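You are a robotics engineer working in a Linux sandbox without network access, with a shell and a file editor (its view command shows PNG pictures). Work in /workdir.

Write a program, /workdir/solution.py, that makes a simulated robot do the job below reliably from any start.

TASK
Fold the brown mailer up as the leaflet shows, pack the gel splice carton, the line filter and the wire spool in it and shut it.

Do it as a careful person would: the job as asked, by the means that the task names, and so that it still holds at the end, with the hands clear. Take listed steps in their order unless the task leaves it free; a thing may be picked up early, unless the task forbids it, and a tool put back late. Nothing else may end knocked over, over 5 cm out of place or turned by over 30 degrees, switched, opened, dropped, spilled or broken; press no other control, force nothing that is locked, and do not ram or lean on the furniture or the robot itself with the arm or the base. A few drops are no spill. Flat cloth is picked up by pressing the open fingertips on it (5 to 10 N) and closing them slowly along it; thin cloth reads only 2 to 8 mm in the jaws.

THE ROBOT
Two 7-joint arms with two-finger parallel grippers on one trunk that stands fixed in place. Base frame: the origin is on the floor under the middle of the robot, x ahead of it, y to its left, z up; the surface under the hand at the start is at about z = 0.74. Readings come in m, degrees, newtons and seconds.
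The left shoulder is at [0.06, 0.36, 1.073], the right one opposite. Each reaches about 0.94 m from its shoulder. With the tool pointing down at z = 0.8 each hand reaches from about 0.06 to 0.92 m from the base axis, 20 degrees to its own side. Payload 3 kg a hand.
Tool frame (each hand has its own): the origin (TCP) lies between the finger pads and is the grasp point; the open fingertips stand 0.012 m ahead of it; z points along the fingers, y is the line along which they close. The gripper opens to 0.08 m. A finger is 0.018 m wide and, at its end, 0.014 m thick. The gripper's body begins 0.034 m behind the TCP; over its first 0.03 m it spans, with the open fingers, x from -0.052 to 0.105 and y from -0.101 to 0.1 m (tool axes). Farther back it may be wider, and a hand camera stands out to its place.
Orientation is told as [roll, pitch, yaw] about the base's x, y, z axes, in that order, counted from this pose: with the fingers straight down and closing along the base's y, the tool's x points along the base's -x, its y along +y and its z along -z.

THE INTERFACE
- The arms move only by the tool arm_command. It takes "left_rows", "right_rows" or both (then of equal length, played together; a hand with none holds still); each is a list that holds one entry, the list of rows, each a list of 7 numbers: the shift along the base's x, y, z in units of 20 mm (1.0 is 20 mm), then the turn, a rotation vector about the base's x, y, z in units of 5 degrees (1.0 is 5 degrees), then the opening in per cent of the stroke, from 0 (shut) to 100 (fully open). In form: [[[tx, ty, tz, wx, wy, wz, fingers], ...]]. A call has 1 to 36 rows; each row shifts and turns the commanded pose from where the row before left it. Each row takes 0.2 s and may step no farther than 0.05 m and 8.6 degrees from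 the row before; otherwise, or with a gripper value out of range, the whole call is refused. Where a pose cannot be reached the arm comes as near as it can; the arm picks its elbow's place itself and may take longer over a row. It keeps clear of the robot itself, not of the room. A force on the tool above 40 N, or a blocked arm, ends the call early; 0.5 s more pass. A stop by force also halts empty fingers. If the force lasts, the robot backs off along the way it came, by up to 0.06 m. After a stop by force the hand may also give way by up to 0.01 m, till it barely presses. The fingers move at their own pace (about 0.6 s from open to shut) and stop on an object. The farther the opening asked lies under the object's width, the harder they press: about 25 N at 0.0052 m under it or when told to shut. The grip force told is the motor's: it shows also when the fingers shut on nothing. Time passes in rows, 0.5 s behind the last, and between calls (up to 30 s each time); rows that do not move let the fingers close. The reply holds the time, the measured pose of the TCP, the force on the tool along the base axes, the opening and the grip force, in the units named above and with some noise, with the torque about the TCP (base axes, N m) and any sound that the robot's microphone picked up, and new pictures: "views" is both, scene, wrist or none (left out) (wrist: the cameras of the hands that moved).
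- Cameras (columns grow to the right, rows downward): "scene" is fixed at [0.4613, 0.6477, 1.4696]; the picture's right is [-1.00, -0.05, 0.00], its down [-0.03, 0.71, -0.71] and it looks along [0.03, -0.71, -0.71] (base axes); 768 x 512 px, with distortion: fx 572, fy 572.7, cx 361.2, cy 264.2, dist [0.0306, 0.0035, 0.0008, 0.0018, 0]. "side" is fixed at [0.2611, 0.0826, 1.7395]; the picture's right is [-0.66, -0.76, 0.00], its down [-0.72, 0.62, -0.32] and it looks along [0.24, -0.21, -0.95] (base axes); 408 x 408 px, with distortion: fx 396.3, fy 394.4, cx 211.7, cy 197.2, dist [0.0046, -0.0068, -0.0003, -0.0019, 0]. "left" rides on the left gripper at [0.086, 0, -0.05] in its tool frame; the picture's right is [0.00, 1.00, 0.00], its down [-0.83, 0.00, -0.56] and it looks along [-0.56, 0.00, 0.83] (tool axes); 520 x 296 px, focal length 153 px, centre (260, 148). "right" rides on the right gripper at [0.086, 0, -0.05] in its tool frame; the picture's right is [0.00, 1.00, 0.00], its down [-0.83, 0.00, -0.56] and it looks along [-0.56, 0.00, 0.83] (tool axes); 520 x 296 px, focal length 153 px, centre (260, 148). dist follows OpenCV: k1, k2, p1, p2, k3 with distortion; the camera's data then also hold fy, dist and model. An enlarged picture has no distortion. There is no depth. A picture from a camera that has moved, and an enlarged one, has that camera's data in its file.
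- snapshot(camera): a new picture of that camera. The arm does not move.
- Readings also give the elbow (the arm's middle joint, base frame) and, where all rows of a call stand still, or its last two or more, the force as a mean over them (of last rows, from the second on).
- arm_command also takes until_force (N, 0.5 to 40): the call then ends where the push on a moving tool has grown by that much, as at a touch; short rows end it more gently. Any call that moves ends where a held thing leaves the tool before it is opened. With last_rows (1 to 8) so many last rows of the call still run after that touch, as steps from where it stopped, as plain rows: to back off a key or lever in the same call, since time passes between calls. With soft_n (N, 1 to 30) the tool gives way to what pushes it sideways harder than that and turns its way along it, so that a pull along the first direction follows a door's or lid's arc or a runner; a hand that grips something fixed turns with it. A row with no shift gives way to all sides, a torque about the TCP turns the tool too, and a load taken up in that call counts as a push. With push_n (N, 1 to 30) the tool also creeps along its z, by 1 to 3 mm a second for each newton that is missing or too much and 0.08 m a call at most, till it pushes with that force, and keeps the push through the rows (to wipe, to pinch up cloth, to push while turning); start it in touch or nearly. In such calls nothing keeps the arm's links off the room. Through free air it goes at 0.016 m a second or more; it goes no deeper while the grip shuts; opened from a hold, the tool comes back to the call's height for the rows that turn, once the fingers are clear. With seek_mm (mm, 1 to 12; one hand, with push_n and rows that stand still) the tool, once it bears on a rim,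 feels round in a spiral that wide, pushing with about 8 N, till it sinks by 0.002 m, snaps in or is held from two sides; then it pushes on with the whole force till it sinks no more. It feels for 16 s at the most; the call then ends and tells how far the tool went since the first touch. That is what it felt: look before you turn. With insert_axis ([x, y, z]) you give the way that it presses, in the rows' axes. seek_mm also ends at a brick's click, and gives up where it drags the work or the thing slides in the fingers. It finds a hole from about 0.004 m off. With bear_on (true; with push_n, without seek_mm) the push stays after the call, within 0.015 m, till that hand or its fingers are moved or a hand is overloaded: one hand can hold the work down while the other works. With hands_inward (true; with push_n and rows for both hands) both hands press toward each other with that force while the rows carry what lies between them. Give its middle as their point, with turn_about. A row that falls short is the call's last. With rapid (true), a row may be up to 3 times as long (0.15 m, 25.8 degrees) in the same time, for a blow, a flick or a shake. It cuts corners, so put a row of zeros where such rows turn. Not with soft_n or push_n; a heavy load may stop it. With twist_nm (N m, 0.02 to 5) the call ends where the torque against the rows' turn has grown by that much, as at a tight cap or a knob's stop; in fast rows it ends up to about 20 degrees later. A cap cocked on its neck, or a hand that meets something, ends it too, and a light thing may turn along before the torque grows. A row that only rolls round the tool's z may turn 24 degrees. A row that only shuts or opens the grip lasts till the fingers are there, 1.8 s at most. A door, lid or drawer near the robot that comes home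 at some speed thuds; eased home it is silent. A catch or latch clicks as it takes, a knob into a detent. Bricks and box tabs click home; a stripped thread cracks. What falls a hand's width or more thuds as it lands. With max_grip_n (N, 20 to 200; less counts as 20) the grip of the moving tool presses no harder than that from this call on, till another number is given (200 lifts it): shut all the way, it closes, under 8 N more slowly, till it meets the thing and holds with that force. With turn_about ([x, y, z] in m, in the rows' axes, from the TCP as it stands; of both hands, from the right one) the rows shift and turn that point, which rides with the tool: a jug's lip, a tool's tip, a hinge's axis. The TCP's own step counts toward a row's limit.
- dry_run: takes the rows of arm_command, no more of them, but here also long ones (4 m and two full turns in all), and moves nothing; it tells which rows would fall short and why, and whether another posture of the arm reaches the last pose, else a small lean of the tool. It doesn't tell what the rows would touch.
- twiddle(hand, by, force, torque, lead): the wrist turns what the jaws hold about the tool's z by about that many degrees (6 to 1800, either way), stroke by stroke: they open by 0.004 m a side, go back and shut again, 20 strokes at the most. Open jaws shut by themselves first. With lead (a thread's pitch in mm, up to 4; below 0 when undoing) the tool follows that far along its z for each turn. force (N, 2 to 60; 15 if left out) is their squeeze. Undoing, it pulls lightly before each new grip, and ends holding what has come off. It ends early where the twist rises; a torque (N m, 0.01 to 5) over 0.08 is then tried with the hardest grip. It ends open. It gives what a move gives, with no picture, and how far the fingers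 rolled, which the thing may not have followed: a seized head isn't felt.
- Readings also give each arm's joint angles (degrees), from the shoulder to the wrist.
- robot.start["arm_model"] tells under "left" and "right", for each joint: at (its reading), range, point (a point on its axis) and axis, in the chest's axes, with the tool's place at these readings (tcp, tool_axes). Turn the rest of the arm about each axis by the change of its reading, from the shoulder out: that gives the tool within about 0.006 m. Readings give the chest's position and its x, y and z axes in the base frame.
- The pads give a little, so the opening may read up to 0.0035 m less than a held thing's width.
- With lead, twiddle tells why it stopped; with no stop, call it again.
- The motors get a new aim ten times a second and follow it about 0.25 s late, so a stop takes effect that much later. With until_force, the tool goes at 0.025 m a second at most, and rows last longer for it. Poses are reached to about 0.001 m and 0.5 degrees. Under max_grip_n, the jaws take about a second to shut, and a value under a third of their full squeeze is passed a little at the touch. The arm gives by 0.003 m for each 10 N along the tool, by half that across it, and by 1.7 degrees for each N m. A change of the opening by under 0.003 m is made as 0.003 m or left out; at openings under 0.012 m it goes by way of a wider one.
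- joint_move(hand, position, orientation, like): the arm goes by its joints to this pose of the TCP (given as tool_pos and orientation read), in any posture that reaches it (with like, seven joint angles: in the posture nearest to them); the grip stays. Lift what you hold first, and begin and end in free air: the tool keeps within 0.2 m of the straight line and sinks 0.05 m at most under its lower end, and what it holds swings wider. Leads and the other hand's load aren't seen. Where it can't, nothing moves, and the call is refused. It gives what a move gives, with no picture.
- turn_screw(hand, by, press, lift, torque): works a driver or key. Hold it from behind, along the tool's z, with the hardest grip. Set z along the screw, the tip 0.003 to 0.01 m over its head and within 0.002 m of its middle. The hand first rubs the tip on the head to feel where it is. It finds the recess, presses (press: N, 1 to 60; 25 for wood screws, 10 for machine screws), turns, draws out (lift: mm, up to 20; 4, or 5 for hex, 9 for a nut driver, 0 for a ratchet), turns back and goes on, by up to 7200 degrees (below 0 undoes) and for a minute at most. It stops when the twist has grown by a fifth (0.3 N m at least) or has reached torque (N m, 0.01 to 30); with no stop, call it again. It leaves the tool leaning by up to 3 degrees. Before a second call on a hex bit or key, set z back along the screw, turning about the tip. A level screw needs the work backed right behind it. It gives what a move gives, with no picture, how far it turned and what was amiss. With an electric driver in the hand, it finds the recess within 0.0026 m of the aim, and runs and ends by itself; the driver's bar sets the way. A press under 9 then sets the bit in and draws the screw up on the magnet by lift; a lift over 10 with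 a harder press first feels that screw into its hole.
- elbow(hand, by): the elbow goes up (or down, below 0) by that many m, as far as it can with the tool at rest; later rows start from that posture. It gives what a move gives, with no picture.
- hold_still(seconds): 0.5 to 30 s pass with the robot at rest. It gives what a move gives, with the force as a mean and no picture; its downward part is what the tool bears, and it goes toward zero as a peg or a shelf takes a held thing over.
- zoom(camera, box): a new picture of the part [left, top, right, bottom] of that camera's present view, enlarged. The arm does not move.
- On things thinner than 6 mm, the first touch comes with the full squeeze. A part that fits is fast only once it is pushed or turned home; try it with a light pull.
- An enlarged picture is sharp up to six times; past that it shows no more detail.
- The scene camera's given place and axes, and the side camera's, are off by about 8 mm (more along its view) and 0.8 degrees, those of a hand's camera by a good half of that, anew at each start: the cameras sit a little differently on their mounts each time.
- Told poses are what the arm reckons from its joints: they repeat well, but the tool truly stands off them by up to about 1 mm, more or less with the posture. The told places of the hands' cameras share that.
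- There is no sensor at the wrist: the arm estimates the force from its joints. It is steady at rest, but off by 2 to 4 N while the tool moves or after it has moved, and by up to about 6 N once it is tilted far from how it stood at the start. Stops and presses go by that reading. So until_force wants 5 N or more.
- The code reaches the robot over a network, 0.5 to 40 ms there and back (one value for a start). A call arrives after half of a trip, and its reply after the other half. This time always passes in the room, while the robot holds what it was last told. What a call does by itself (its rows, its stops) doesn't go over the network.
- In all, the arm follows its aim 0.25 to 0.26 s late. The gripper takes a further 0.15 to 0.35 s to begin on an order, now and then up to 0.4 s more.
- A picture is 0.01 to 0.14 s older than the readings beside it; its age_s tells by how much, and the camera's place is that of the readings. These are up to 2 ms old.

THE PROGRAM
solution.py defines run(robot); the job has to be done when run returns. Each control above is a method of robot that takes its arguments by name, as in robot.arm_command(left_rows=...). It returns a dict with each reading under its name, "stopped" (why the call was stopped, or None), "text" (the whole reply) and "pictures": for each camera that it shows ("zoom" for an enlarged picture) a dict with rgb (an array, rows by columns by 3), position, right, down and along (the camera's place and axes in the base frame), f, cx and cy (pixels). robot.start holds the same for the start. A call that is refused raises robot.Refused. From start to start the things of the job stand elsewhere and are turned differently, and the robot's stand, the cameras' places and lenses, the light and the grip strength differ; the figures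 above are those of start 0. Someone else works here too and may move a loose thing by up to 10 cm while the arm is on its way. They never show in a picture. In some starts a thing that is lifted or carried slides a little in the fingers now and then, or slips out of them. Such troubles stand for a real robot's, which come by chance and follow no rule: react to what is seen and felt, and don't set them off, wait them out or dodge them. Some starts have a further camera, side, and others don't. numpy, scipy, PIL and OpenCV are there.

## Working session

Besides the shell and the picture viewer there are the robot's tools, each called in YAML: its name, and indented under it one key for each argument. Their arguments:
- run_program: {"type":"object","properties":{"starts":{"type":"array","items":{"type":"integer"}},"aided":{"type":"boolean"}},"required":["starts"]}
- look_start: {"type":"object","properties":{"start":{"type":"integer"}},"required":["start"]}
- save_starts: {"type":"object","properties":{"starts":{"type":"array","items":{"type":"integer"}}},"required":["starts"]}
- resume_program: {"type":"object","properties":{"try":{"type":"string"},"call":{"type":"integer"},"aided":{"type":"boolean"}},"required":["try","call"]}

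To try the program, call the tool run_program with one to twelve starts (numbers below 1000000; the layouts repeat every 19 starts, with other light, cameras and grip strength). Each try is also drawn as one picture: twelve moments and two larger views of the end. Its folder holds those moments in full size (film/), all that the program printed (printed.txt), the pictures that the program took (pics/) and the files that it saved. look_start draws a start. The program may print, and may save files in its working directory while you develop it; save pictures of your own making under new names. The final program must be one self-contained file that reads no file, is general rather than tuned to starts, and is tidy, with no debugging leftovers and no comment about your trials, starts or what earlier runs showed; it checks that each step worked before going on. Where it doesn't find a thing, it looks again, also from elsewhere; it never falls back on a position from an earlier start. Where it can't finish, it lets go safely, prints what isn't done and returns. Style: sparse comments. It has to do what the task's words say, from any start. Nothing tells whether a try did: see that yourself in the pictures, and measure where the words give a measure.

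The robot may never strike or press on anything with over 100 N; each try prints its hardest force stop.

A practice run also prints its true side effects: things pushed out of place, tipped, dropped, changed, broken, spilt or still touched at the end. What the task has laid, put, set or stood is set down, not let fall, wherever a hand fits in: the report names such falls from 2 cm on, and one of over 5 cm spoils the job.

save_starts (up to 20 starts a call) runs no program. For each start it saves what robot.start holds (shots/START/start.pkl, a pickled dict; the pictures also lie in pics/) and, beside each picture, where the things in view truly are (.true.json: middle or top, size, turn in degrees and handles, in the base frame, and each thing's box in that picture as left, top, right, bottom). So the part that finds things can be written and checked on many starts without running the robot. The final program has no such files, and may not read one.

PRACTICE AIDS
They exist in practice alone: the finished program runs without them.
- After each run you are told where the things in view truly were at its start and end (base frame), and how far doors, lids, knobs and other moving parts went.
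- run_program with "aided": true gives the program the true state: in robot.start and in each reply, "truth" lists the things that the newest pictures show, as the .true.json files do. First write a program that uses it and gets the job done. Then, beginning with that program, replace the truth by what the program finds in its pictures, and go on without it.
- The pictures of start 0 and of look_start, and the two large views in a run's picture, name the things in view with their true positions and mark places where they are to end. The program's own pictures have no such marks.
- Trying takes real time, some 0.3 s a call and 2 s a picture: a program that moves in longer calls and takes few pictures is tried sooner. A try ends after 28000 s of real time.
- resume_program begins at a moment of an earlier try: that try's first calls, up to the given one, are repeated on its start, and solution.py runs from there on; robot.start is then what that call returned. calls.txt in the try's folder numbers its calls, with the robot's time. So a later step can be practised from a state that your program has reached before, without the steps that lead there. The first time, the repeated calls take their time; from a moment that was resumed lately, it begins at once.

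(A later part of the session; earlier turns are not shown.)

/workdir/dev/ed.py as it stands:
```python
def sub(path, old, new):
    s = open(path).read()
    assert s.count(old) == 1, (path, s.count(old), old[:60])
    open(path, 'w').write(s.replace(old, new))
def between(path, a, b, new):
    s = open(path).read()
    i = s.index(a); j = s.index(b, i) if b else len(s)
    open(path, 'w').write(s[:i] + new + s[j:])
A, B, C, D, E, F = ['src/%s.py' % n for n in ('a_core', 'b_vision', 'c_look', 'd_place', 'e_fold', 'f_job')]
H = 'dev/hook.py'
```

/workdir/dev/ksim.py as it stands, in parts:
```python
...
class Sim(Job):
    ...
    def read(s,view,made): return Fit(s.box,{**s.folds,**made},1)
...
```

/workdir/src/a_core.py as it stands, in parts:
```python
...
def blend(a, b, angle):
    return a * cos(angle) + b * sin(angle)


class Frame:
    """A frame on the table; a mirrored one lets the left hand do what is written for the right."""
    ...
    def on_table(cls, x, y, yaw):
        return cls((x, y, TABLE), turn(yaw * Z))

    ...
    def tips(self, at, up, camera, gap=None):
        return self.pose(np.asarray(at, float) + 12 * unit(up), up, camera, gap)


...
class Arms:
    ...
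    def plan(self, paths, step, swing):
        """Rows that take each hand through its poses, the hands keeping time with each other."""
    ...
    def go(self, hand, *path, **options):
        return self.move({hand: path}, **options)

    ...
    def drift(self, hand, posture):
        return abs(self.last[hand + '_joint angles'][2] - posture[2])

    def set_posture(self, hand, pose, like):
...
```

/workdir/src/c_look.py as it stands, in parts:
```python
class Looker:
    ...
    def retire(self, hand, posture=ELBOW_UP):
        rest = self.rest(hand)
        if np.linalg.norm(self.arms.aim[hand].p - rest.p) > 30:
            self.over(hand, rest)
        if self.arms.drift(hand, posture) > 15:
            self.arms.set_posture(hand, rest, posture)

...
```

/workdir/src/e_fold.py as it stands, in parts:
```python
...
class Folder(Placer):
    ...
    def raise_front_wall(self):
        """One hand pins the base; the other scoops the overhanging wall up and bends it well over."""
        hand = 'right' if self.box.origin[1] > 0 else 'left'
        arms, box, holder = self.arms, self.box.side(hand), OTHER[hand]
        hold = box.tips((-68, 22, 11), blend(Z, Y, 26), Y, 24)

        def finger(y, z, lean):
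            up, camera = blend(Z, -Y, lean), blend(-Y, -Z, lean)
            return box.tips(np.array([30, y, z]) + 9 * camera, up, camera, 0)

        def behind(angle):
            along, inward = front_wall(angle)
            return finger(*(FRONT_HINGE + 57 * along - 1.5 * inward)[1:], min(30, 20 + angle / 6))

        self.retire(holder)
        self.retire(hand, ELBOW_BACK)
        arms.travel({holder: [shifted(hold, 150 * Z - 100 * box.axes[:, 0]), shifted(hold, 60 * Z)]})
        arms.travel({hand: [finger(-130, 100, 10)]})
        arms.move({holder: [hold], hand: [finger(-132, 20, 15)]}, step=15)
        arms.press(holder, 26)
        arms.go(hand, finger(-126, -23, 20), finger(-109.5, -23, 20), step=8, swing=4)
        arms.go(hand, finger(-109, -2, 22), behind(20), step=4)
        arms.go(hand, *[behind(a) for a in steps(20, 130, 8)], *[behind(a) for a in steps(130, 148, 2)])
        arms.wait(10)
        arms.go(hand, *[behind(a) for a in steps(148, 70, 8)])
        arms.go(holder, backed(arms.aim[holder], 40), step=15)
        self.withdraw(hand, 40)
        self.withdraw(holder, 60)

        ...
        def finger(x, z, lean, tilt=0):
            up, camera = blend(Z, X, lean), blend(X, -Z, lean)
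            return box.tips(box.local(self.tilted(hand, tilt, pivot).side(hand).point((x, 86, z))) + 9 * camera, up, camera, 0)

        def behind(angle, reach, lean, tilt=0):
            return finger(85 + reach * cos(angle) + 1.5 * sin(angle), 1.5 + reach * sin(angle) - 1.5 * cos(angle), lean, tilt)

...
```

```bash
cd /workdir; python3 - <<'E'
exec(open('dev/ed.py').read())
sub(A,"        return abs(self.last[hand + '_joint angles'][2] - posture[2])\n","        off = np.subtract(self.last[hand + '_joint angles'], posture)\n        return abs(off[2] - off[0]) / 2\n")
sub(C,"drift(hand, posture) > 15","drift(hand, posture) > 12")
sub(E,"min(30, 20 + angle / 6))","min(30, 22 + angle / 6))")
sub(E,'''        arms.go(hand, finger(-126, -23, 20), finger(-109.5, -23, 20), step=8, swing=4)
        arms.go(hand, finger(-109, -2, 22), behind(20), step=4)
''','''        arms.go(hand, finger(-126, -13.5, 25), finger(-114, -13.5, 25), step=8, swing=4)
        arms.go(hand, finger(-109, -13.5, 25), finger(-108, -2, 25), behind(20), step=4)
''')
E
python3 dev/ksim.py 8 $(seq 0 37) 2>&1 | cut -c1-330; TRACE="{'seat':'H'}" dev/mk 0 11
```

```text
rows [2057, 1966, 2558, 2351, 2012, 2097, 2435, 2170, 1975, 1972, 2119, 1989, 2250, 1944, 2076, 2097, 2077, 2091, 2024, 2110, 2027, 2585, 2306, 2000, 2046, 2444, 2169, 1976, 1978, 2118, 1988, 2271, 2006, 2197, 2110, 2058, 2065, 1972] joint moves [13, 11, 17, 14, 13, 12, 15, 15, 13, 12, 11, 12, 15, 12, 11, 12, 12, 11, 9, 12, 10, 
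undefined exp run
```

run_program:
  starts: [16,11]
  aided: true

```text
start 16: the program ran to its end; ended at 272 s after 156 calls; force stops 0; side effects: none; picture: runs/064_start16/film.png
truly, at the start (base frame, m): brown mailer middle [0.371, 0.151, 0.741], turned -97.0 degrees; gel splice carton middle [0.404, -0.166, 0.748], turned 101.0 degrees; brown mailer inside top [0.375, 0.151, 0.743], turned -97.0 degrees; line filter middle [0.595, -0.056, 0.749], turned 125.0 degrees; wire spool middle [0.582, 0.331, 0.748], turned -114.0 degrees; brown mailer left inner wall middle [0.396, 0.344, 0.741], turned to -0.0 degrees (shut 90.0, open 0.0); splice tray middle [0.585, 0.575, 0.745], turned -1.0 degrees; brown mailer left back ear middle [0.468, 0.247, 0.741], turned to 0.0 degrees (shut 90.0, open 0.0); brown mailer left wall top middle [0.391, 0.309, 0.741], turned to -0.0 degrees (shut 90.0, open 0.0); brown mailer left lid wing middle [0.551, 0.23, 0.741], turned to 0.0 degrees (shut 90.0, open 0.0); brown mailer left outer wall middle [0.387, 0.272, 0.741], turned to -0.0 degrees (shut 90.0, open 0.0); splice tray middle [0.585, 0.66, 0.745], turned 2.0 degrees; brown mailer right lid wing middle [0.524, 0.029, 0.741], turned to 0.0 degrees (shut 90.0, open 0.0); tray lid middle [0.76, 0.575, 0.752], turned 0.0 degrees; brown mailer left front ear middle [0.302, 0.269, 0.741], turned to -0.0 degrees (shut 90.0, open 0.0); brown mailer lid middle [0.538, 0.129, 0.741], turned to -0.0 degrees (shut 90.0, open 0.0)
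truly, at the end (base frame, m): brown mailer middle [0.338, 0.038, 0.742], turned -91.0 degrees; gel splice carton middle [0.534, -0.255, 0.748], turned -1.0 degrees; brown mailer inside top [0.342, 0.038, 0.743], turned -91.0 degrees; line filter middle [0.645, -0.195, 0.749], turned -1.0 degrees; wire spool middle [0.582, 0.331, 0.748], turned -114.0 degrees; brown mailer left inner wall middle [0.343, 0.233, 0.742], turned to -0.0 degrees (shut 90.0, open 0.0); brown mailer right inner wall middle [0.333, -0.156, 0.742], turned to -0.0 degrees (shut 90.0, open 0.0); brown mailer left wall top middle [0.342, 0.197, 0.742], turned to -0.0 degrees (shut 90.0, open 0.0); brown mailer right wall top middle [0.334, -0.121, 0.742], turned to 0.0 degrees (shut 90.0, open 0.0); brown mailer left outer wall middle [0.341, 0.16, 0.742], turned to 0.0 degrees (shut 90.0, open 0.0); brown mailer right outer wall middle [0.335, -0.084, 0.742], turned to 0.0 degrees (shut 90.0, open 0.0); brown mailer right back ear middle [0.418, -0.071, 0.742], turned to 0.0 degrees (shut 90.0, open 0.0); brown mailer left back ear middle [0.424, 0.144, 0.742], turned to 0.5 degrees (shut 90.0, open 0.0); brown mailer left front ear middle [0.257, 0.148, 0.742], turned to 0.0 degrees (shut 90.0, open 0.0); brown mailer right front ear middle [0.251, -0.067, 0.742], turned to 0.0 degrees (shut 90.0, open 0.0); brown mailer right lid wing middle [0.503, -0.068, 0.742], turned to 0.0 degrees (shut 90.0, open 0.0)
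truly, parts that move: brown mailer left inner wall turns from 90 (shut) to 0 (open) degrees: -0 at the start, -0 to -0 on the way, -0 at the end; brown mailer left back ear turns from 90 (shut) to 0 (open) degrees: 0 at the start, 0 to 0.5 on the way, 0.5 at the end; brown mailer left wall top turns from 90 (shut) to 0 (open) degrees: -0 at the start, -0 to -0 on the way, -0 at the end; brown mailer left lid wing turns from 90 (shut) to 0 (open) degrees: 0 at the start, 0 to 0 on the way, 0 at the end; brown mailer left outer wall turns from 90 (shut) to 0 (open) degrees: -0 at the start, -0 to 0.1 on the way, 0 at the end; brown mailer right lid wing turns from 90 (shut) to 0 (open) degrees: 0 at the start, 0 to 0 on the way, 0 at the end; brown mailer left front ear turns from 90 (shut) to 0 (open) degrees: -0 at the start, -0 to -0 on the way, 0 at the end; brown mailer lid turns from 90 (shut) to 0 (open) degrees: -0 at the start, -0 to -0 on the way, -0 at the end
raise the front wall: a pose is out of reach
raise the front wall: a pose is out of reach
raise the front wall: a pose is out of reach
raise the front wall: a pose is out of reach
TROUBLE 156 Trouble('failed: raise the front wall') []

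start 11: the program ran to its end; ended at 208 s after 111 calls; force stops 0; side effects: none; picture: runs/064_start11/film.png
truly, at the start (base frame, m): brown mailer middle [0.38, -0.103, 0.741], turned -72.0 degrees; gel splice carton middle [0.611, -0.259, 0.748], turned -18.0 degrees; brown mailer inside top [0.384, -0.102, 0.743], turned -72.0 degrees; line filter middle [0.416, -0.4, 0.749], turned -45.0 degrees; wire spool middle [0.492, 0.223, 0.748], turned 154.0 degrees; brown mailer left back ear middle [0.426, 0.025, 0.741], turned to 0.0 degrees (shut 90.0, open 0.0); brown mailer left wall top middle [0.331, 0.048, 0.741], turned to -0.0 degrees (shut 90.0, open 0.0); brown mailer left outer wall middle [0.342, 0.013, 0.741], turned to -0.0 degrees (shut 90.0, open 0.0); brown mailer left inner wall middle [0.32, 0.082, 0.741], turned to -0.0 degrees (shut 90.0, open 0.0); brown mailer left lid wing middle [0.509, 0.045, 0.741], turned to 0.0 degrees (shut 90.0, open 0.0); brown mailer right inner wall middle [0.44, -0.289, 0.741], turned to -0.0 degrees (shut 90.0, open 0.0); brown mailer back wall middle [0.461, -0.077, 0.741], turned to -0.0 degrees (shut 90.0, open 0.0); brown mailer left front ear middle [0.267, -0.027, 0.741], turned to -0.0 degrees (shut 90.0, open 0.0); brown mailer right wall top middle [0.429, -0.255, 0.741], turned to -0.0 degrees (shut 90.0, open 0.0); brown mailer lid middle [0.54, -0.052, 0.741], turned to -0.0 degrees (shut 90.0, open 0.0); brown mailer right outer wall middle [0.417, -0.22, 0.741], turned to -0.0 degrees (shut 90.0, open 0.0)
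truly, at the end (base frame, m): brown mailer middle [0.337, -0.006, 0.742], turned -90.0 degrees; gel splice carton middle [0.611, -0.259, 0.748], turned -18.0 degrees; brown mailer inside top [0.341, -0.006, 0.743], turned -90.0 degrees; line filter middle [0.416, -0.4, 0.749], turned -45.0 degrees; wire spool middle [0.492, 0.223, 0.748], turned 154.0 degrees; brown mailer left inner wall middle [0.339, 0.189, 0.742], turned to -0.0 degrees (shut 90.0, open 0.0); brown mailer right inner wall middle [0.336, -0.201, 0.742], turned to -0.0 degrees (shut 90.0, open 0.0); brown mailer right wall top middle [0.336, -0.165, 0.742], turned to -0.0 degrees (shut 90.0, open 0.0); brown mailer left wall top middle [0.339, 0.153, 0.742], turned to -0.0 degrees (shut 90.0, open 0.0); brown mailer right outer wall middle [0.336, -0.128, 0.742], turned to 0.1 degrees (shut 90.0, open 0.0); brown mailer left outer wall middle [0.338, 0.116, 0.742], turned to 0.0 degrees (shut 90.0, open 0.0); brown mailer right back ear middle [0.42, -0.114, 0.742], turned to 0.1 degrees (shut 90.0, open 0.0); brown mailer left back ear middle [0.422, 0.101, 0.742], turned to 0.0 degrees (shut 90.0, open 0.0); brown mailer left front ear middle [0.255, 0.102, 0.742], turned to 0.0 degrees (shut 90.0, open 0.0); brown mailer right front ear middle [0.253, -0.113, 0.742], turned to 0.0 degrees (shut 90.0, open 0.0); splice tray middle [0.585, 0.425, 0.745], turned -1.0 degrees
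truly, parts that move: brown mailer left back ear turns from 90 (shut) to 0 (open) degrees: 0 at the start, 0 to 0 on the way, 0 at the end; brown mailer left wall top turns from 90 (shut) to 0 (open) degrees: -0 at the start, -0 to -0 on the way, -0 at the end; brown mailer left outer wall turns from 90 (shut) to 0 (open) degrees: -0 at the start, -0 to -0 on the way, 0 at the end; brown mailer left inner wall turns from 90 (shut) to 0 (open) degrees: -0 at the start, -0 to -0 on the way, -0 at the end; brown mailer left lid wing turns from 90 (shut) to 0 (open) degrees: 0 at the start, 0 to 0 on the way, 0 at the end; brown mailer right inner wall turns from 90 (shut) to 0 (open) degrees: -0 at the start, -0 to -0 on the way, -0 at the end; brown mailer back wall turns from 90 (shut) to 0 (open) degrees: -0 at the start, -0 to -0 on the way, 0 at the end; brown mailer left front ear turns from 90 (shut) to 0 (open) degrees: -0 at the start, -0 to -0 on the way, 0 at the end
raise the front wall: a pose is out of reach
raise the front wall: a pose is out of reach
raise the front wall: a pose is out of reach
raise the front wall: a pose is out of reach
TROUBLE 111 Trouble('failed: raise the front wall') []
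```

```bash
cd /workdir; for s in 16 11; do echo == $s; grep -m4 'out of reach, ' runs/064_start$s/log.txt | cut -c1-250 | head -4; grep -m1 PRINT runs/064_start$s/log.txt;  grep -A3 -B1 -m1 "'press'" runs/064_start$s/joints.txt | sed 's/\[.*move.\], //'; done; grep -n "finger(-126" solution.py; grep -n -B1 -A3 "finger(-130" runs/061_start16/solution.py; grep -c "robot's body" runs/061*/log.txt
```

```text
== 16
   ! 89 right hand out of reach, approached as far as the arm can: row 5 (row 5: the arm would meet the robot's body; short by 0.004 m and 1.0 degrees)
   ! 108 right hand out of reach, approached as far as the arm can: row 5 (row 5: the arm would meet the robot's body; short by 0.005 m and 2.0 degrees)
   ! 129 right hand out of reach, approached as far as the arm can: row 5 (row 5: the arm would meet the robot's body; short by 0.005 m and 2.0 degrees)
   ! 148 right hand out of reach, approached as far as the arm can: row 5 (row 5: the arm would meet the robot's body; short by 0.006 m and 2.0 degrees)
PRINT raise the front wall: a pose is out of reach ['front:1352', 'raise_front_wall:1088', 'go:180', 'move:173']
(86, [40.4, 24.0, -3.7, 139.0, 24.4, 41.5, -166.9], [-19.2, -60.0, 117.4, 147.8, 86.1, 36.7, 27.4])
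(87, [40.2, 24.7, -3.5, 138.7, 24.5, 41.1, -167.1], [-19.2, -60.0, 117.3, 147.8, 86.1, 36.7, 27.4])
(88, [40.1, 24.8, -3.4, 138.6, 24.3, 41.2, -166.9], [-19.2, -60.0, 117.3, 147.8, 86.1, 36.7, 27.4])
(89, [40.1, 24.8, -3.4, 138.7, 24.3, 41.0, -166.9], [-39.6, -46.8, 138.6, 147.3, 65.6, 7.1, 43.5])
(90, [39.0, 19.6, -4.9, 136.4, 20.2, 48.3, -164.5], [-39.6, -46.8, 138.6, 147.3, 65.6, 7.1, 43.5])
== 11
   ! 43 left hand out of reach, approached as far as the arm can: row 5 (row 5: the arm would meet the robot's body; short by 0.004 m and 1.0 degrees)
   ! 63 left hand out of reach, approached as far as the arm can: row 5 (row 5: the arm would meet the robot's body; short by 0.004 m and 1.0 degrees)
   ! 83 left hand out of reach, approached as far as the arm can: row 5 (row 5: the arm would meet the robot's body; short by 0.004 m and 1.0 degrees)
   ! 103 left hand out of reach, approached as far as the arm can: row 5 (row 5: the arm would meet the robot's body; short by 0.004 m and 1.0 degrees)
PRINT raise the front wall: a pose is out of reach ['front:1352', 'raise_front_wall:1088', 'go:180', 'move:173']
(40, [-12.1, -65.7, 115.6, 153.7, 96.4, 42.5, 18.8], [41.4, 25.4, -2.0, 136.2, 26.5, 42.1, -163.0])
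(41, [-12.1, -65.7, 115.6, 153.7, 96.4, 42.5, 18.8], [41.2, 26.0, -1.8, 136.0, 26.6, 41.6, -163.2])
(42, [-12.1, -65.7, 115.6, 153.7, 96.4, 42.5, 18.8], [41.1, 26.1, -1.7, 136.0, 26.5, 41.6, -163.1])
(43, [-12.1, -72.0, 124.3, 150.3, 100.9, 35.5, 23.5], [41.1, 26.1, -1.7, 135.9, 26.4, 41.6, -163.1])
(44, [-2.2, -65.8, 114.7, 156.7, 88.7, 37.0, 31.7], [41.1, 26.1, -1.7, 135.9, 26.4, 41.6, -163.1])
1088:        arms.go(hand, finger(-126, -13.5, 25), finger(-114, -13.5, 25), step=8, swing=4)
1053-        arms.press('left', 26)
1054:        arms.go('right', finger(-130, -14, 15), finger(-118, -14, 15), step=8)
1055-        arms.go('right', finger(-114.5, -7, 15), finger(-113, 0, 16), behind(10, 61, 20), behind(20, 59, 25), step=4)
1056-        arms.go('right', *[behind(a) for a in steps(20, 130, 8)], *[behind(a) for a in steps(130, 148, 2)])
1057-        arms.wait(10)
runs/061_start0/log.txt:0
runs/061_start1/log.txt:0
runs/061_start10/log.txt:0
runs/061_start12/log.txt:0
runs/061_start13/log.txt:0
runs/061_start15/log.txt:0
runs/061_start16/log.txt:0
runs/061_start17/log.txt:0
runs/061_start2/log.txt:0
runs/061_start3/log.txt:0
runs/061_start4/log.txt:0
runs/061_start6/log.txt:0
```

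```bash
cd /workdir; (cat src/a_core.py; cat <<'E'
def run(robot):
    a = Arms(robot); out = []
    for edge in (185, 235, 286, 336):
        box = Frame.on_table(edge + 101, 25, -90)
        def finger(y, z, lean):
            up, camera = blend(Z, -Y, lean), blend(-Y, -Z, lean)
            return box.tips(np.array([30, y, z]) + 9 * camera, up, camera, 0)
        for lean in (0, 15, 25):
            path = [finger(-126, 100, lean)] + [finger(-126, z, lean) for z in range(20, -61, -5)]
            rows, _ = a.plan({'right': path}, 4000, 300)
            r = robot.dry_run(right_rows=[rows['right']])
            out.append('%d %d %s' % (edge, lean, r['text'][:420]))
    open('log.txt', 'w').write('\n'.join(out))
E
) > solution.py
```

```text
(no output)
```

run_program:
  starts: [16]
  aided: true

```text
start 16: the program ran to its end; ended at 0 s after 12 calls; force stops 0; side effects: none; picture: runs/065_start16/film.png
truly, at the start (base frame, m): brown mailer middle [0.371, 0.151, 0.741], turned -97.0 degrees; gel splice carton middle [0.404, -0.166, 0.748], turned 101.0 degrees; brown mailer inside top [0.375, 0.151, 0.743], turned -97.0 degrees; line filter middle [0.595, -0.056, 0.749], turned 125.0 degrees; wire spool middle [0.582, 0.331, 0.748], turned -114.0 degrees; brown mailer left inner wall middle [0.396, 0.344, 0.741], turned to -0.0 degrees (shut 90.0, open 0.0); splice tray middle [0.585, 0.575, 0.745], turned -1.0 degrees; brown mailer left back ear middle [0.468, 0.247, 0.741], turned to 0.0 degrees (shut 90.0, open 0.0); brown mailer left wall top middle [0.391, 0.309, 0.741], turned to -0.0 degrees (shut 90.0, open 0.0); brown mailer left lid wing middle [0.551, 0.23, 0.741], turned to 0.0 degrees (shut 90.0, open 0.0);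 brown mailer left outer wall middle [0.387, 0.272, 0.741], turned to -0.0 degrees (shut 90.0, open 0.0); splice tray middle [0.585, 0.66, 0.745], turned 2.0 degrees; brown mailer right lid wing middle [0.524, 0.029, 0.741], turned to 0.0 degrees (shut 90.0, open 0.0); tray lid middle [0.76, 0.575, 0.752], turned 0.0 degrees; brown mailer left front ear middle [0.302, 0.269, 0.741], turned to -0.0 degrees (shut 90.0, open 0.0); brown mailer lid middle [0.538, 0.129, 0.741], turned to -0.0 degrees (shut 90.0, open 0.0)
truly, at the end (base frame, m): brown mailer middle [0.371, 0.151, 0.741], turned -97.0 degrees; gel splice carton middle [0.404, -0.166, 0.748], turned 101.0 degrees; brown mailer inside top [0.375, 0.151, 0.743], turned -97.0 degrees; line filter middle [0.595, -0.056, 0.749], turned 125.0 degrees; wire spool middle [0.582, 0.331, 0.748], turned -114.0 degrees; brown mailer left inner wall middle [0.396, 0.344, 0.741], turned to -0.0 degrees (shut 90.0, open 0.0); splice tray middle [0.585, 0.575, 0.745], turned -1.0 degrees; brown mailer left back ear middle [0.468, 0.247, 0.741], turned to 0.0 degrees (shut 90.0, open 0.0); brown mailer left wall top middle [0.391, 0.309, 0.741], turned to -0.0 degrees (shut 90.0, open 0.0); brown mailer left lid wing middle [0.551, 0.23, 0.741], turned to 0.0 degrees (shut 90.0, open 0.0); brown mailer left outer wall middle [0.387, 0.272, 0.741], turned to -0.0 degrees (shut 90.0, open 0.0); splice tray middle [0.585, 0.66, 0.745], turned 2.0 degrees; brown mailer right lid wing middle [0.524, 0.029, 0.741], turned to 0.0 degrees (shut 90.0, open 0.0); tray lid middle [0.76, 0.575, 0.752], turned 0.0 degrees; brown mailer left front ear middle [0.302, 0.269, 0.741], turned to -0.0 degrees (shut 90.0, open 0.0); brown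 mailer lid middle [0.538, 0.129, 0.741], turned to -0.0 degrees (shut 90.0, open 0.0)
truly, parts that move: brown mailer left inner wall turns from 90 (shut) to 0 (open) degrees: -0 at the start, -0 to -0 on the way, -0 at the end; brown mailer left back ear turns from 90 (shut) to 0 (open) degrees: 0 at the start, 0 to 0 on the way, 0 at the end; brown mailer left wall top turns from 90 (shut) to 0 (open) degrees: -0 at the start, -0 to -0 on the way, -0 at the end; brown mailer left lid wing turns from 90 (shut) to 0 (open) degrees: 0 at the start, 0 to 0 on the way, 0 at the end; brown mailer left outer wall turns from 90 (shut) to 0 (open) degrees: -0 at the start, -0 to -0 on the way, -0 at the end; brown mailer right lid wing turns from 90 (shut) to 0 (open) degrees: 0 at the start, 0 to 0 on the way, 0 at the end; brown mailer left front ear turns from 90 (shut) to 0 (open) degrees: -0 at the start, -0 to -0 on the way, -0 at the end; brown mailer lid turns from 90 (shut) to 0 (open) degrees: -0 at the start, -0 to -0 on the way, -0 at the end
```

```bash
cd /workdir; dev/lg
```

```text
runs/065_start16
185 0 right hand would fall short: row 6, 7, 8, 9, 10, 11, 12, 13, 14, 15, 16, 17, 18 (row 6: the arm would meet the robot's body; short by 0.004 m and 0.0 degrees; no clear posture reaches the last pose from here)
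185 15 right hand would fall short: row 5, 6, 7, 8, 9, 10, 11, 12, 13, 14, 15, 16, 17, 18 (row 5: the arm would meet the robot's body; short by 0.004 m and 0.0 degrees; no clear posture reaches the last pose from here)
185 25 right hand would fall short: row 5, 6, 7, 8, 9, 10, 11, 12, 13, 14, 15, 16, 17, 18 (row 5: the arm would meet the robot's body; short by 0.007 m and 0.0 degrees; no clear posture reaches the last pose from here)
235 0 right hand would fall short: row 18 (row 18: the arm would meet the robot's body; short by 0.003 m and 0.0 degrees; no clear posture reaches the last pose from here; it does with the tool turned by [-11.0, 11.0, 0.0] degrees about the base axes)
235 15 right hand would fall short: row 13, 14, 15, 16, 17, 18 (row 13: the arm would meet the robot's body; short by 0.007 m and 0.0 degrees; no clear posture reaches the last pose from here; it does with the tool turned by [0.0, 30.0, 0.0] degrees about the base axes)
235 25 right hand would fall short: row 8, 9, 10, 11, 12, 13, 14, 15, 16, 17, 18 (row 8: the arm would meet the robot's body; short by 0.003 m and 0.0 degrees; no clear posture reaches the last pose from here; it does with the tool turned by [0.0, 30.0, 0.0] degrees about the base axes)
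286 0 right hand would fall short: row 18 (row 18: the arm would meet the robot's body; short by 0.003 m and 0.0 degrees; no clear posture reaches the last pose from here; it does with the tool turned by [-11.0, 11.0, 0.0] degrees about the base axes)
286 15 right hand would fall short: row 13, 14, 15, 16, 17, 18 (row 13: the arm would meet the robot's body; short by 0.007 m and 0.0 degrees; no clear posture reaches the last pose from here; it does with the tool turned by [0.0, 30.0, 0.0] degrees about the base axes)
286 25 right hand would fall short: row 8, 9, 10, 11, 12, 13, 14, 15, 16, 17, 18 (row 8: the arm would meet the robot's body; short by 0.003 m and 0.0 degrees; no clear posture reaches the last pose from here; it does with the tool turned by [0.0, 30.0, 0.0] degrees about the base axes)
336 0 every row is in reach
336 15 every row is in reach
336 25 every row is in reach
```

```bash
cd /workdir; python3 - <<'E'
exec(open('dev/ed.py').read())
sub(E,'''        arms.go(hand, finger(-126, -13.5, 25), finger(-114, -13.5, 25), step=8, swing=4)
        arms.go(hand, finger(-109, -13.5, 25), finger(-108, -2, 25), behind(20), step=4)
''','''        arms.go(hand, finger(-126, -20, 18), finger(-114, -20, 18), step=8, swing=4)
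        arms.go(hand, finger(-109, -20, 18), finger(-108, -8, 20), behind(20), step=4)
''')
E
python3 dev/ksim.py 8 $(seq 0 18) 2>&1 | cut -c1-330; TRACE="{'seat':'H'}" dev/mk 0 11
```

```text
rows [2059, 1968, 2560, 2353, 2014, 2099, 2437, 2172, 1977, 1974, 2121, 1991, 2252, 1946, 2078, 2099, 2079, 2093, 2026] joint moves [13, 11, 17, 14, 13, 12, 15, 15, 13, 12, 11, 12, 15, 12, 11, 12, 12, 11, 9]
undefined exp run
```

run_program:
  starts: [16,11]
  aided: true

```text
start 16: the program ran to its end; ended at 755 s after 433 calls; force stops 0; side effects: none; picture: runs/066_start16/film.png
truly, at the start (base frame, m): brown mailer middle [0.371, 0.151, 0.741], turned -97.0 degrees; gel splice carton middle [0.404, -0.166, 0.748], turned 101.0 degrees; brown mailer inside top [0.375, 0.151, 0.743], turned -97.0 degrees; line filter middle [0.595, -0.056, 0.749], turned 125.0 degrees; wire spool middle [0.582, 0.331, 0.748], turned -114.0 degrees; brown mailer left inner wall middle [0.396, 0.344, 0.741], turned to -0.0 degrees (shut 90.0, open 0.0); splice tray middle [0.585, 0.575, 0.745], turned -1.0 degrees; brown mailer left back ear middle [0.468, 0.247, 0.741], turned to 0.0 degrees (shut 90.0, open 0.0); brown mailer left wall top middle [0.391, 0.309, 0.741], turned to -0.0 degrees (shut 90.0, open 0.0); brown mailer left lid wing middle [0.551, 0.23, 0.741], turned to 0.0 degrees (shut 90.0, open 0.0); brown mailer left outer wall middle [0.387, 0.272, 0.741], turned to -0.0 degrees (shut 90.0, open 0.0); splice tray middle [0.585, 0.66, 0.745], turned 2.0 degrees; brown mailer right lid wing middle [0.524, 0.029, 0.741], turned to 0.0 degrees (shut 90.0, open 0.0); tray lid middle [0.76, 0.575, 0.752], turned 0.0 degrees; brown mailer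 left front ear middle [0.302, 0.269, 0.741], turned to -0.0 degrees (shut 90.0, open 0.0); brown mailer lid middle [0.538, 0.129, 0.741], turned to -0.0 degrees (shut 90.0, open 0.0)
truly, at the end (base frame, m): brown mailer middle [0.396, 0.026, 0.741], turned -87.0 degrees; gel splice carton middle [0.398, 0.002, 0.751], turned 2.0 degrees; brown mailer inside top [0.4, 0.026, 0.743], turned -87.0 degrees; line filter middle [0.396, 0.052, 0.752], turned 3.0 degrees; wire spool middle [0.388, 0.003, 0.768], turned -80.0 degrees; brown mailer left wall top middle [0.391, 0.111, 0.808], turned to 92.6 degrees (shut 90.0, open 0.0); brown mailer lid middle [0.396, 0.026, 0.806], turned to 91.5 degrees (shut 90.0, open 0.0); brown mailer left lid wing middle [0.394, 0.1, 0.782], turned to 95.5 degrees (shut 90.0, open 0.0); brown mailer left inner wall middle [0.391, 0.107, 0.776], turned to 86.8 degrees (shut 90.0, open 0.0); brown mailer left outer wall middle [0.391, 0.114, 0.775], turned to 89.6 degrees (shut 90.0, open 0.0); brown mailer left back ear middle [0.419, 0.112, 0.773], turned to 89.5 degrees (shut 90.0, open 0.0); brown mailer left front ear middle [0.362, 0.109, 0.774], turned to 89.4 degrees (shut 90.0, open 0.0); brown mailer back wall middle [0.446, 0.028, 0.775], turned to 91.0 degrees (shut 90.0, open 0.0); brown mailer tuck flap middle [0.347, 0.023, 0.774], turned to 88.1 degrees (shut 90.0, open 0.0); brown mailer front wall middle [0.344, 0.023, 0.775], turned to 89.3 degrees (shut 90.0, open 0.0); brown mailer right wall top middle [0.4, -0.059, 0.809], turned to 90.3 degrees (shut 90.0, open 0.0)
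truly, parts that move: brown mailer left inner wall turns from 90 (shut) to 0 (open) degrees: -0 at the start, -0 to 109.6 on the way, 86.8 at the end; brown mailer left back ear turns from 90 (shut) to 0 (open) degrees: 0 at the start, 0 to 155.6 on the way, 89.5 at the end; brown mailer left wall top turns from 90 (shut) to 0 (open) degrees: -0 at the start, -0 to 99.3 on the way, 92.6 at the end; brown mailer left lid wing turns from 90 (shut) to 0 (open) degrees: 0 at the start, -1.1 to 161.5 on the way, 95.5 at the end; brown mailer left outer wall turns from 90 (shut) to 0 (open) degrees: -0 at the start, -0 to 90.4 on the way, 89.6 at the end; brown mailer right lid wing turns from 90 (shut) to 0 (open) degrees: 0 at the start, 0 to 160.9 on the way, 94.2 at the end; brown mailer left front ear turns from 90 (shut) to 0 (open) degrees: -0 at the start, -14.1 to 160.1 on the way, 89.4 at the end; brown mailer lid turns from 90 (shut) to 0 (open) degrees: -0 at the start, -16.5 to 91.5 on the way, 91.5 at the end
DONE

start 11: the program ran to its end; ended at 718 s after 396 calls; force stops 0; side effects: none; picture: runs/066_start11/film.png
truly, at the start (base frame, m): brown mailer middle [0.38, -0.103, 0.741], turned -72.0 degrees; gel splice carton middle [0.611, -0.259, 0.748], turned -18.0 degrees; brown mailer inside top [0.384, -0.102, 0.743], turned -72.0 degrees; line filter middle [0.416, -0.4, 0.749], turned -45.0 degrees; wire spool middle [0.492, 0.223, 0.748], turned 154.0 degrees; brown mailer left back ear middle [0.426, 0.025, 0.741], turned to 0.0 degrees (shut 90.0, open 0.0); brown mailer left wall top middle [0.331, 0.048, 0.741], turned to -0.0 degrees (shut 90.0, open 0.0); brown mailer left outer wall middle [0.342, 0.013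, 0.741], turned to -0.0 degrees (shut 90.0, open 0.0); brown mailer left inner wall middle [0.32, 0.082, 0.741], turned to -0.0 degrees (shut 90.0, open 0.0); brown mailer left lid wing middle [0.509, 0.045, 0.741], turned to 0.0 degrees (shut 90.0, open 0.0); brown mailer right inner wall middle [0.44, -0.289, 0.741], turned to -0.0 degrees (shut 90.0, open 0.0); brown mailer back wall middle [0.461, -0.077, 0.741], turned to -0.0 degrees (shut 90.0, open 0.0); brown mailer left front ear middle [0.267, -0.027, 0.741], turned to -0.0 degrees (shut 90.0, open 0.0); brown mailer right wall top middle [0.429, -0.255, 0.741], turned to -0.0 degrees (shut 90.0, open 0.0); brown mailer lid middle [0.54, -0.052, 0.741], turned to -0.0 degrees (shut 90.0, open 0.0); brown mailer right outer wall middle [0.417, -0.22, 0.741], turned to -0.0 degrees (shut 90.0, open 0.0)
truly, at the end (base frame, m): brown mailer middle [0.397, -0.023, 0.741], turned -89.0 degrees; gel splice carton middle [0.397, -0.044, 0.751], turned 0.0 degrees; brown mailer inside top [0.401, -0.023, 0.743], turned -89.0 degrees; line filter middle [0.397, 0.005, 0.752], turned 2.0 degrees; wire spool middle [0.395, -0.04, 0.768], turned -175.0 degrees; brown mailer left wall top middle [0.396, 0.063, 0.808], turned to 90.8 degrees (shut 90.0, open 0.0); brown mailer lid middle [0.398, -0.023, 0.806], turned to 91.5 degrees (shut 90.0, open 0.0); brown mailer left lid wing middle [0.398, 0.051, 0.782], turned to 97.2 degrees (shut 90.0, open 0.0); brown mailer left inner wall middle [0.396, 0.059, 0.776], turned to 88.6 degrees (shut 90.0, open 0.0); brown mailer left outer wall middle [0.396, 0.066, 0.775], turned to 89.6 degrees (shut 90.0, open 0.0); brown mailer left front ear middle [0.367, 0.062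, 0.774], turned to 89.4 degrees (shut 90.0, open 0.0); brown mailer left back ear middle [0.424, 0.063, 0.773], turned to 89.5 degrees (shut 90.0, open 0.0); brown mailer back wall middle [0.448, -0.022, 0.775], turned to 91.1 degrees (shut 90.0, open 0.0); brown mailer right wall top middle [0.399, -0.108, 0.808], turned to 91.6 degrees (shut 90.0, open 0.0); brown mailer front wall middle [0.345, -0.024, 0.775], turned to 89.3 degrees (shut 90.0, open 0.0); brown mailer tuck flap middle [0.348, -0.023, 0.774], turned to 88.1 degrees (shut 90.0, open 0.0)
truly, parts that move: brown mailer left back ear turns from 90 (shut) to 0 (open) degrees: 0 at the start, 0 to 151.7 on the way, 89.5 at the end; brown mailer left wall top turns from 90 (shut) to 0 (open) degrees: -0 at the start, -0.4 to 91.9 on the way, 90.8 at the end; brown mailer left outer wall turns from 90 (shut) to 0 (open) degrees: -0 at the start, -0 to 90.4 on the way, 89.6 at the end; brown mailer left inner wall turns from 90 (shut) to 0 (open) degrees: -0 at the start, -0.3 to 103.2 on the way, 88.6 at the end; brown mailer left lid wing turns from 90 (shut) to 0 (open) degrees: 0 at the start, -0.8 to 163.1 on the way, 97.2 at the end; brown mailer right inner wall turns from 90 (shut) to 0 (open) degrees: -0 at the start, -0 to 98.6 on the way, 87.7 at the end; brown mailer back wall turns from 90 (shut) to 0 (open) degrees: -0 at the start, -0.3 to 91.1 on the way, 91.1 at the end; brown mailer left front ear turns from 90 (shut) to 0 (open) degrees: -0 at the start, -16.5 to 154.6 on the way, 89.4 at the end
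raise the back wall: a hand ran into something
DONE
```

```bash
cd /workdir; for s in 16 11; do echo == $s; grep -v 'spot\|joint_move\|^push\|^park\|held thing\|changed by' runs/066_start$s/log.txt | cut -c1-210 | sed 's/^\(\.[0-9]*\) .*w\([0-9.]*\/[0-9]*\) F\(.*\) box/\1 box/' | awk '/^\./{n++; if(n>400)next} {print}' | cut -c1-150; done
```

```text
== 16
table (-436, 308) 233.5 (-25+101j) 170.0
## 14 find the mailer and the parts -> 0 t23
30 seen [-150.8 134.8] -7.6 a0.98 m74 err [1.8 -0.7] -1.2
57 seen [-150.9 134.7] -7.6 a0.99 m69 err [1.7 -0.9] -1.3
65 seen [-46.2 103.6] -9.2 a0.98 m39 err [0.4 -2.4] -0.8
75 seen [-52.7 105.1] -1.7 a0.96 m93 err [1.5 -0.7] -0.4
85 seen [-32.4 101.1] -2.9 a0.96 m172 err [1.8 -0.9] -0.5
109 seen [-31.7 104.4] -2.0 a0.96 m805 err [0.6 -1.7] -0.6 front=85/84
## 110 raise the front wall -> 1 t193
117 seen [-24.4 170.4] -0.5 a0.98 m3453 err [0.5 -0.8] -0.1 front=85/84
141 seen [-23.9 171.1] -0.8 a0.98 m3595 err [-0. -0.1] -0.4 front=84/83 RBE=91/89 RFE=92/93
## 142 fold in the right ears -> 2 t255
149 seen [-24.2 169.4] -1.0 a0.98 m3719 err [0.7 -0.8] -0.6 front=83/84
171 seen [-23.4 170. ] -1.9 a0.91 m3788 err [1.4 0.8] -0.5 front=83/83 LBE=91/90 LFE=92/94
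## 172 fold in the left ears -> 3 t312
180 seen [-23.5 168.4] -1.0 a0.93 m3736 err [1.4 -1.8] -0.6 front=83/83
192 seen [-24.7 162.9] -0.9 a0.91 m0 err [1.1 -0.3] -0.5 front=85/84 back=91/92 lid=-15/-15 RO=16 RW=11/10
## 193 raise the back wall -> 4 t353
.213 box [0 -5 2] 0.5 t0 front=84 back=89 lid=-14 RT=61 RI=119
.215 box [1 -3 2] 1.5 t1 front=84 back=89 lid=-13 RT=61 RI=119
.217 box [1 -3 2] 1.5 t1 front=84 back=89 lid=-13 RT=61 RI=118
   ! 218 heard: click
.219 box [1 -3 1] 1.5 t0 front=87 back=89 lid=-14 RT=80 RI=100
.221 box [1 -3 1] 1.5 t0 front=88 back=89 lid=-14 RT=90 RI=90
.223 box [1 -3 1] 1.5 t0 front=88 back=89 lid=-14 RT=90 RI=90
.225 box [0 -3 1] 1.5 t0 front=88 back=89 lid=-14 RT=90 RI=89
.227 box [0 -3 1] 1.5 t0 front=88 back=89 lid=-13 RT=92 RI=88
241 seen [-25.3 160.6] 1.2 a0.87 m1185 err [-0.6 -1.6] -0.5 front=89 back=86 lid=-4/-6 RW=36/7
## 242 lock the right side -> 5 t422
248 seen [-23. 160.3] 1.0 a0.95 m248 err [0.8 -1.9] -0.7 front=90/88 back=87/88 lid=-4/-5 RW=36/4
.273 box [-1 1 2] 0.7 t1 front=88 back=87 lid=-4 LT=70 LI=110
   ! 274 heard: click
.275 box [-1 1 1] 0.7 t0 front=89 back=87 lid=-5 LT=82 LI=98
.277 box [-1 1 1] 0.7 t0 front=89 back=88 lid=-6 LT=90 LI=90
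.279 box [-1 1 1] 0.7 t0 front=89 back=88 lid=-6 LT=90 LI=90
.281 box [-1 1 1] 0.7 t0 front=89 back=88 lid=-6 LT=90 LI=89
.283 box [-1 1 1] 0.7 t0 front=89 back=88 lid=-6 LT=92 LI=87
296 seen [-20.8 160.8] 1.6 a0.94 m461 err [1.9 -0.5] -0.1 front=90 back=87/89 lid=-3/-6 RW=34/7
## 297 lock the left side -> 6 t501
314 seen [-22.8 160.7] 1.6 a0.90 m1502 err [-0.1 -0.5] -0.0 front=90/89 back=87 lid=-4/-6 RW=35/7 g[23 2 11]-1
## 315 pack the gel splice carton -> 7 t529
331 seen [-22.4 160.4] 1.5 a0.86 m2306 err [0.4 -0.8] -0.1 front=90/89 back=88 lid=-4/-6 RW=36/7 g[23 2 11]-1 l[-27 3 12]0
## 332 pack the line filter -> 8 t557
351 seen [-20.1 160.7] 1.7 a0.93 m1045 err [2.7 -0.6] 0.1 front=89 back=87/89 lid=-3/-6 RW=29/7 g[20 2 11]-1 l[-30 3 12]-0 w[19 -8 28]-84
## 352 pack the wire spool -> 9 t590
354 seen [-20.8 160.9] 1.7 a0.95 m864 err [1.9 -0.4] 0.0 front=90 back=87/89 lid=-3/-6 RW=15/7 g[21 2 11]-1 l[-29 3 12]-0 w[20 -8 28]-84
373 seen [-22. 160.8] 1.1 a0.96 m619 err [0.7 -0.5] -0.5 front=90/90 back=90 lid=-2/-3 RW=95/94 g[22 1 11]-0 l[-28 2 12]1 w[21 -9 28]-83
## 374 fold in the right wing -> 10 t637
376 seen [-22.1 160.9] 1.1 a1.00 m614 err [0.7 -0.4] -0.5 front=90/90 back=91 lid=-3/-3 RW=94/94 g[22 1 11]-1 l[-28 2 12]0 w[21 -9 28]-84
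399 seen [-20.6 165.5] 1.0 a0.98 m256 err [2.3 -0.7] -0.7 front=91/90 back=91 lid=-1/-1 RW=96/94 LW=95/96 tuck=46/47 g[21 3 11]-0 l[-29 2 12]1 w[20 -8
## 400 fold in the left wing -> 11 t693
432 seen [-25.6 160.8] 3.0 a0.99 m0 err [2.2 -1.5] -0.6 front=90/89 back=91/91 lid=85/92 RW=96 LW=95/96 tuck=90/88 g[22 2 11]-0 l[-28 3 12]1 w[20 -7 2
## 433 shut the lid -> 12 t755
DONE
== 11
table (-284, 460) 235.4 (25+101j) 170.0
## 14 find the mailer and the parts -> 0 t25
23 seen [ 3.3 120.3] -0.5 a0.98 m62 err [-1. -0.3] 0.6
33 seen [ 5.9 100.1] -1.2 a0.89 m319 err [-1.2 -1.6] -0.1
57 seen [ 4.6 104.1] -2.6 a0.91 m1274 err [-1.5 -0.6] -0.5 front=85/84
## 58 raise the front wall -> 1 t124
64 seen [25.3 170.3] -0.0 a0.96 m3003 err [-1. 0.7] 0.1 front=85/85
86 seen [25.1 171.2] 0.3 a0.96 m3145 err [-1.2 0.6] 0.4 front=83/83 RBE=91/91 RFE=91/94
## 87 fold in the right ears -> 2 t182
94 seen [26.1 168.4] -0.8 a0.96 m3663 err [-1.2 -1.2] -0.7 front=83/83
115 seen [28.5 165.4] -1.5 a0.95 m3773 err [-0.8 -1.2] -0.3 front=84/83 LBE=91/88 LFE=92/90
## 116 fold in the left ears -> 3 t239
123 seen [25. 169.3] -0.5 a0.98 m3682 err [-1.3 -1.3] -0.4 front=84/83
   ! 126 row 3 (left hand): the arm was blocked; the commanded pose is n
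PRINT raise the back wall: a hand ran into something ['back:1374', 'raise_back_wall:1174', 'go:180', 'move:175']
   ! 132 right hand out of reach, approached as far as the arm can: row 3 (row 3: joint 5, 6 at its end (1 is at the shoulder); short by 0.02 m and 1.
136 seen [41.5 169.5] -1.6 a0.91 m3737 err [-1.9 -0. ] 0.5 front=85/85
142 seen [25.7 168.7] -0.2 a0.98 m3409 err [-0.6 -0.9] -0.1 front=86/85
154 seen [24.3 163.2] 0.4 a0.97 m33 err [-2. -0.3] 0.5 front=86/85 back=90/90 lid=-13/-13 RO=17 RW=11/11
## 155 raise the back wall -> 4 t312
   ! 173 heard: click
.176 box [2 -7 3] -0.5 t2 front=88 back=87 lid=-10 RT=82 RI=98
.178 box [2 -7 1] -0.5 t0 front=88 back=87 lid=-12 RT=82 RI=98
.180 box [2 -7 1] -0.5 t0 front=88 back=87 lid=-11 RT=83 RI=98
.182 box [2 -7 1] -0.5 t0 front=88 back=87 lid=-11 RT=83 RI=98
.184 box [2 -7 1] -0.5 t0 front=88 back=87 lid=-11 RT=90 RI=90
.186 box [2 -7 1] -0.5 t0 front=88 back=87 lid=-11 RT=92 RI=88
200 seen [23.8 157.9] 0.6 a0.98 m50 err [-2.5 0.3] -0.2 front=90 back=86 lid=0/-2 RW=8/7
## 201 lock the right side -> 5 t378
207 seen [25.9 156.8] 0.5 a0.98 m21 err [-0.4 -0.8] -0.4 front=90/88 back=86/87 lid=-0/-1 RW=6/7
.234 box [-1 -1 4] 0.4 t3 front=89 back=87 LT=77 LI=103
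.236 box [-1 0 1] 0.4 t0 front=89 back=86 LT=77 LI=103
   ! 237 heard: click
.238 box [0 0 1] 0.4 t0 front=89 back=87 lid=-2 LT=84 LI=96
.240 box [0 0 1] 0.4 t0 front=89 back=87 lid=-2 LT=84 LI=96
.242 box [0 1 1] 0.4 t0 front=89 back=87 LT=89 LI=90
.244 box [0 1 1] 0.4 t0 front=89 back=87 LT=92 LI=88
257 seen [26.3 157.1] 0.3 a0.98 m179 err [0.1 -0.5] -0.6 front=90 back=88/89 lid=-0/-1 RW=7/7
## 258 lock the left side -> 6 t459
275 seen [24.4 157.5] 0.5 a0.97 m408 err [-1.9 -0.1] -0.4 front=90/89 back=88 lid=0/-1 RW=7/7 g[23 0 11]-1
## 276 pack the gel splice carton -> 7 t489
294 seen [23.7 158.1] 0.5 a0.98 m1073 err [-2.6 0.6] -0.4 front=90/89 back=88 lid=0/-1 RW=7/7 g[24 -1 11]-1 l[-25 1 12]1
## 295 pack the line filter -> 8 t521
314 seen [26.2 157. ] 0.4 a0.98 m625 err [-0.1 -0.5] -0.5 front=90 back=88/89 lid=-0/-1 RW=7/7 g[21 0 11]-0 l[-28 2 12]2 w[17 -2 28]5
## 315 pack the wire spool -> 9 t553
317 seen [26.3 157. ] 0.4 a0.97 m666 err [0. -0.6] -0.5 front=90 back=88/89 lid=-0/-1 RW=7/7 g[21 0 11]-0 l[-28 2 12]2 w[17 -2 28]5
337 seen [24.6 157.8] -0.1 a0.98 m587 err [-1.7 0.3] 0.0 front=90/90 back=90 lid=-2/-2 RW=95/93 g[24 1 11]-0 l[-26 2 12]2 w[19 -1 28]5
## 338 fold in the right wing -> 10 t601
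340 seen [24.9 158. ] -0.1 a0.98 m584 err [-1.4 0.5] 0.0 front=90/90 back=90 lid=-2/-2 RW=94/93 g[23 1 11]-0 l[-27 2 12]2 w[18 -1 28]5
362 seen [26.2 162.5] -0.2 a1.00 m196 err [-0.1 -1.1] -0.1 front=90/90 back=91 lid=1/2 RW=94/93 LW=95/97 tuck=43/45 g[21 0 11]-1 l[-28 1 12]1 w[17 -1 
## 363 fold in the left wing -> 11 t656
395 seen [22.5 161.4] 0.7 a1.00 m0 err [-0.8 -0.2] -0.2 front=90/89 back=92/91 lid=85/92 RW=94 LW=95/97 tuck=90/88 g[22 0 11]-1 l[-27 1 12]1 w[18 -2 2
## 396 shut the lid -> 12 t718
DONE
```

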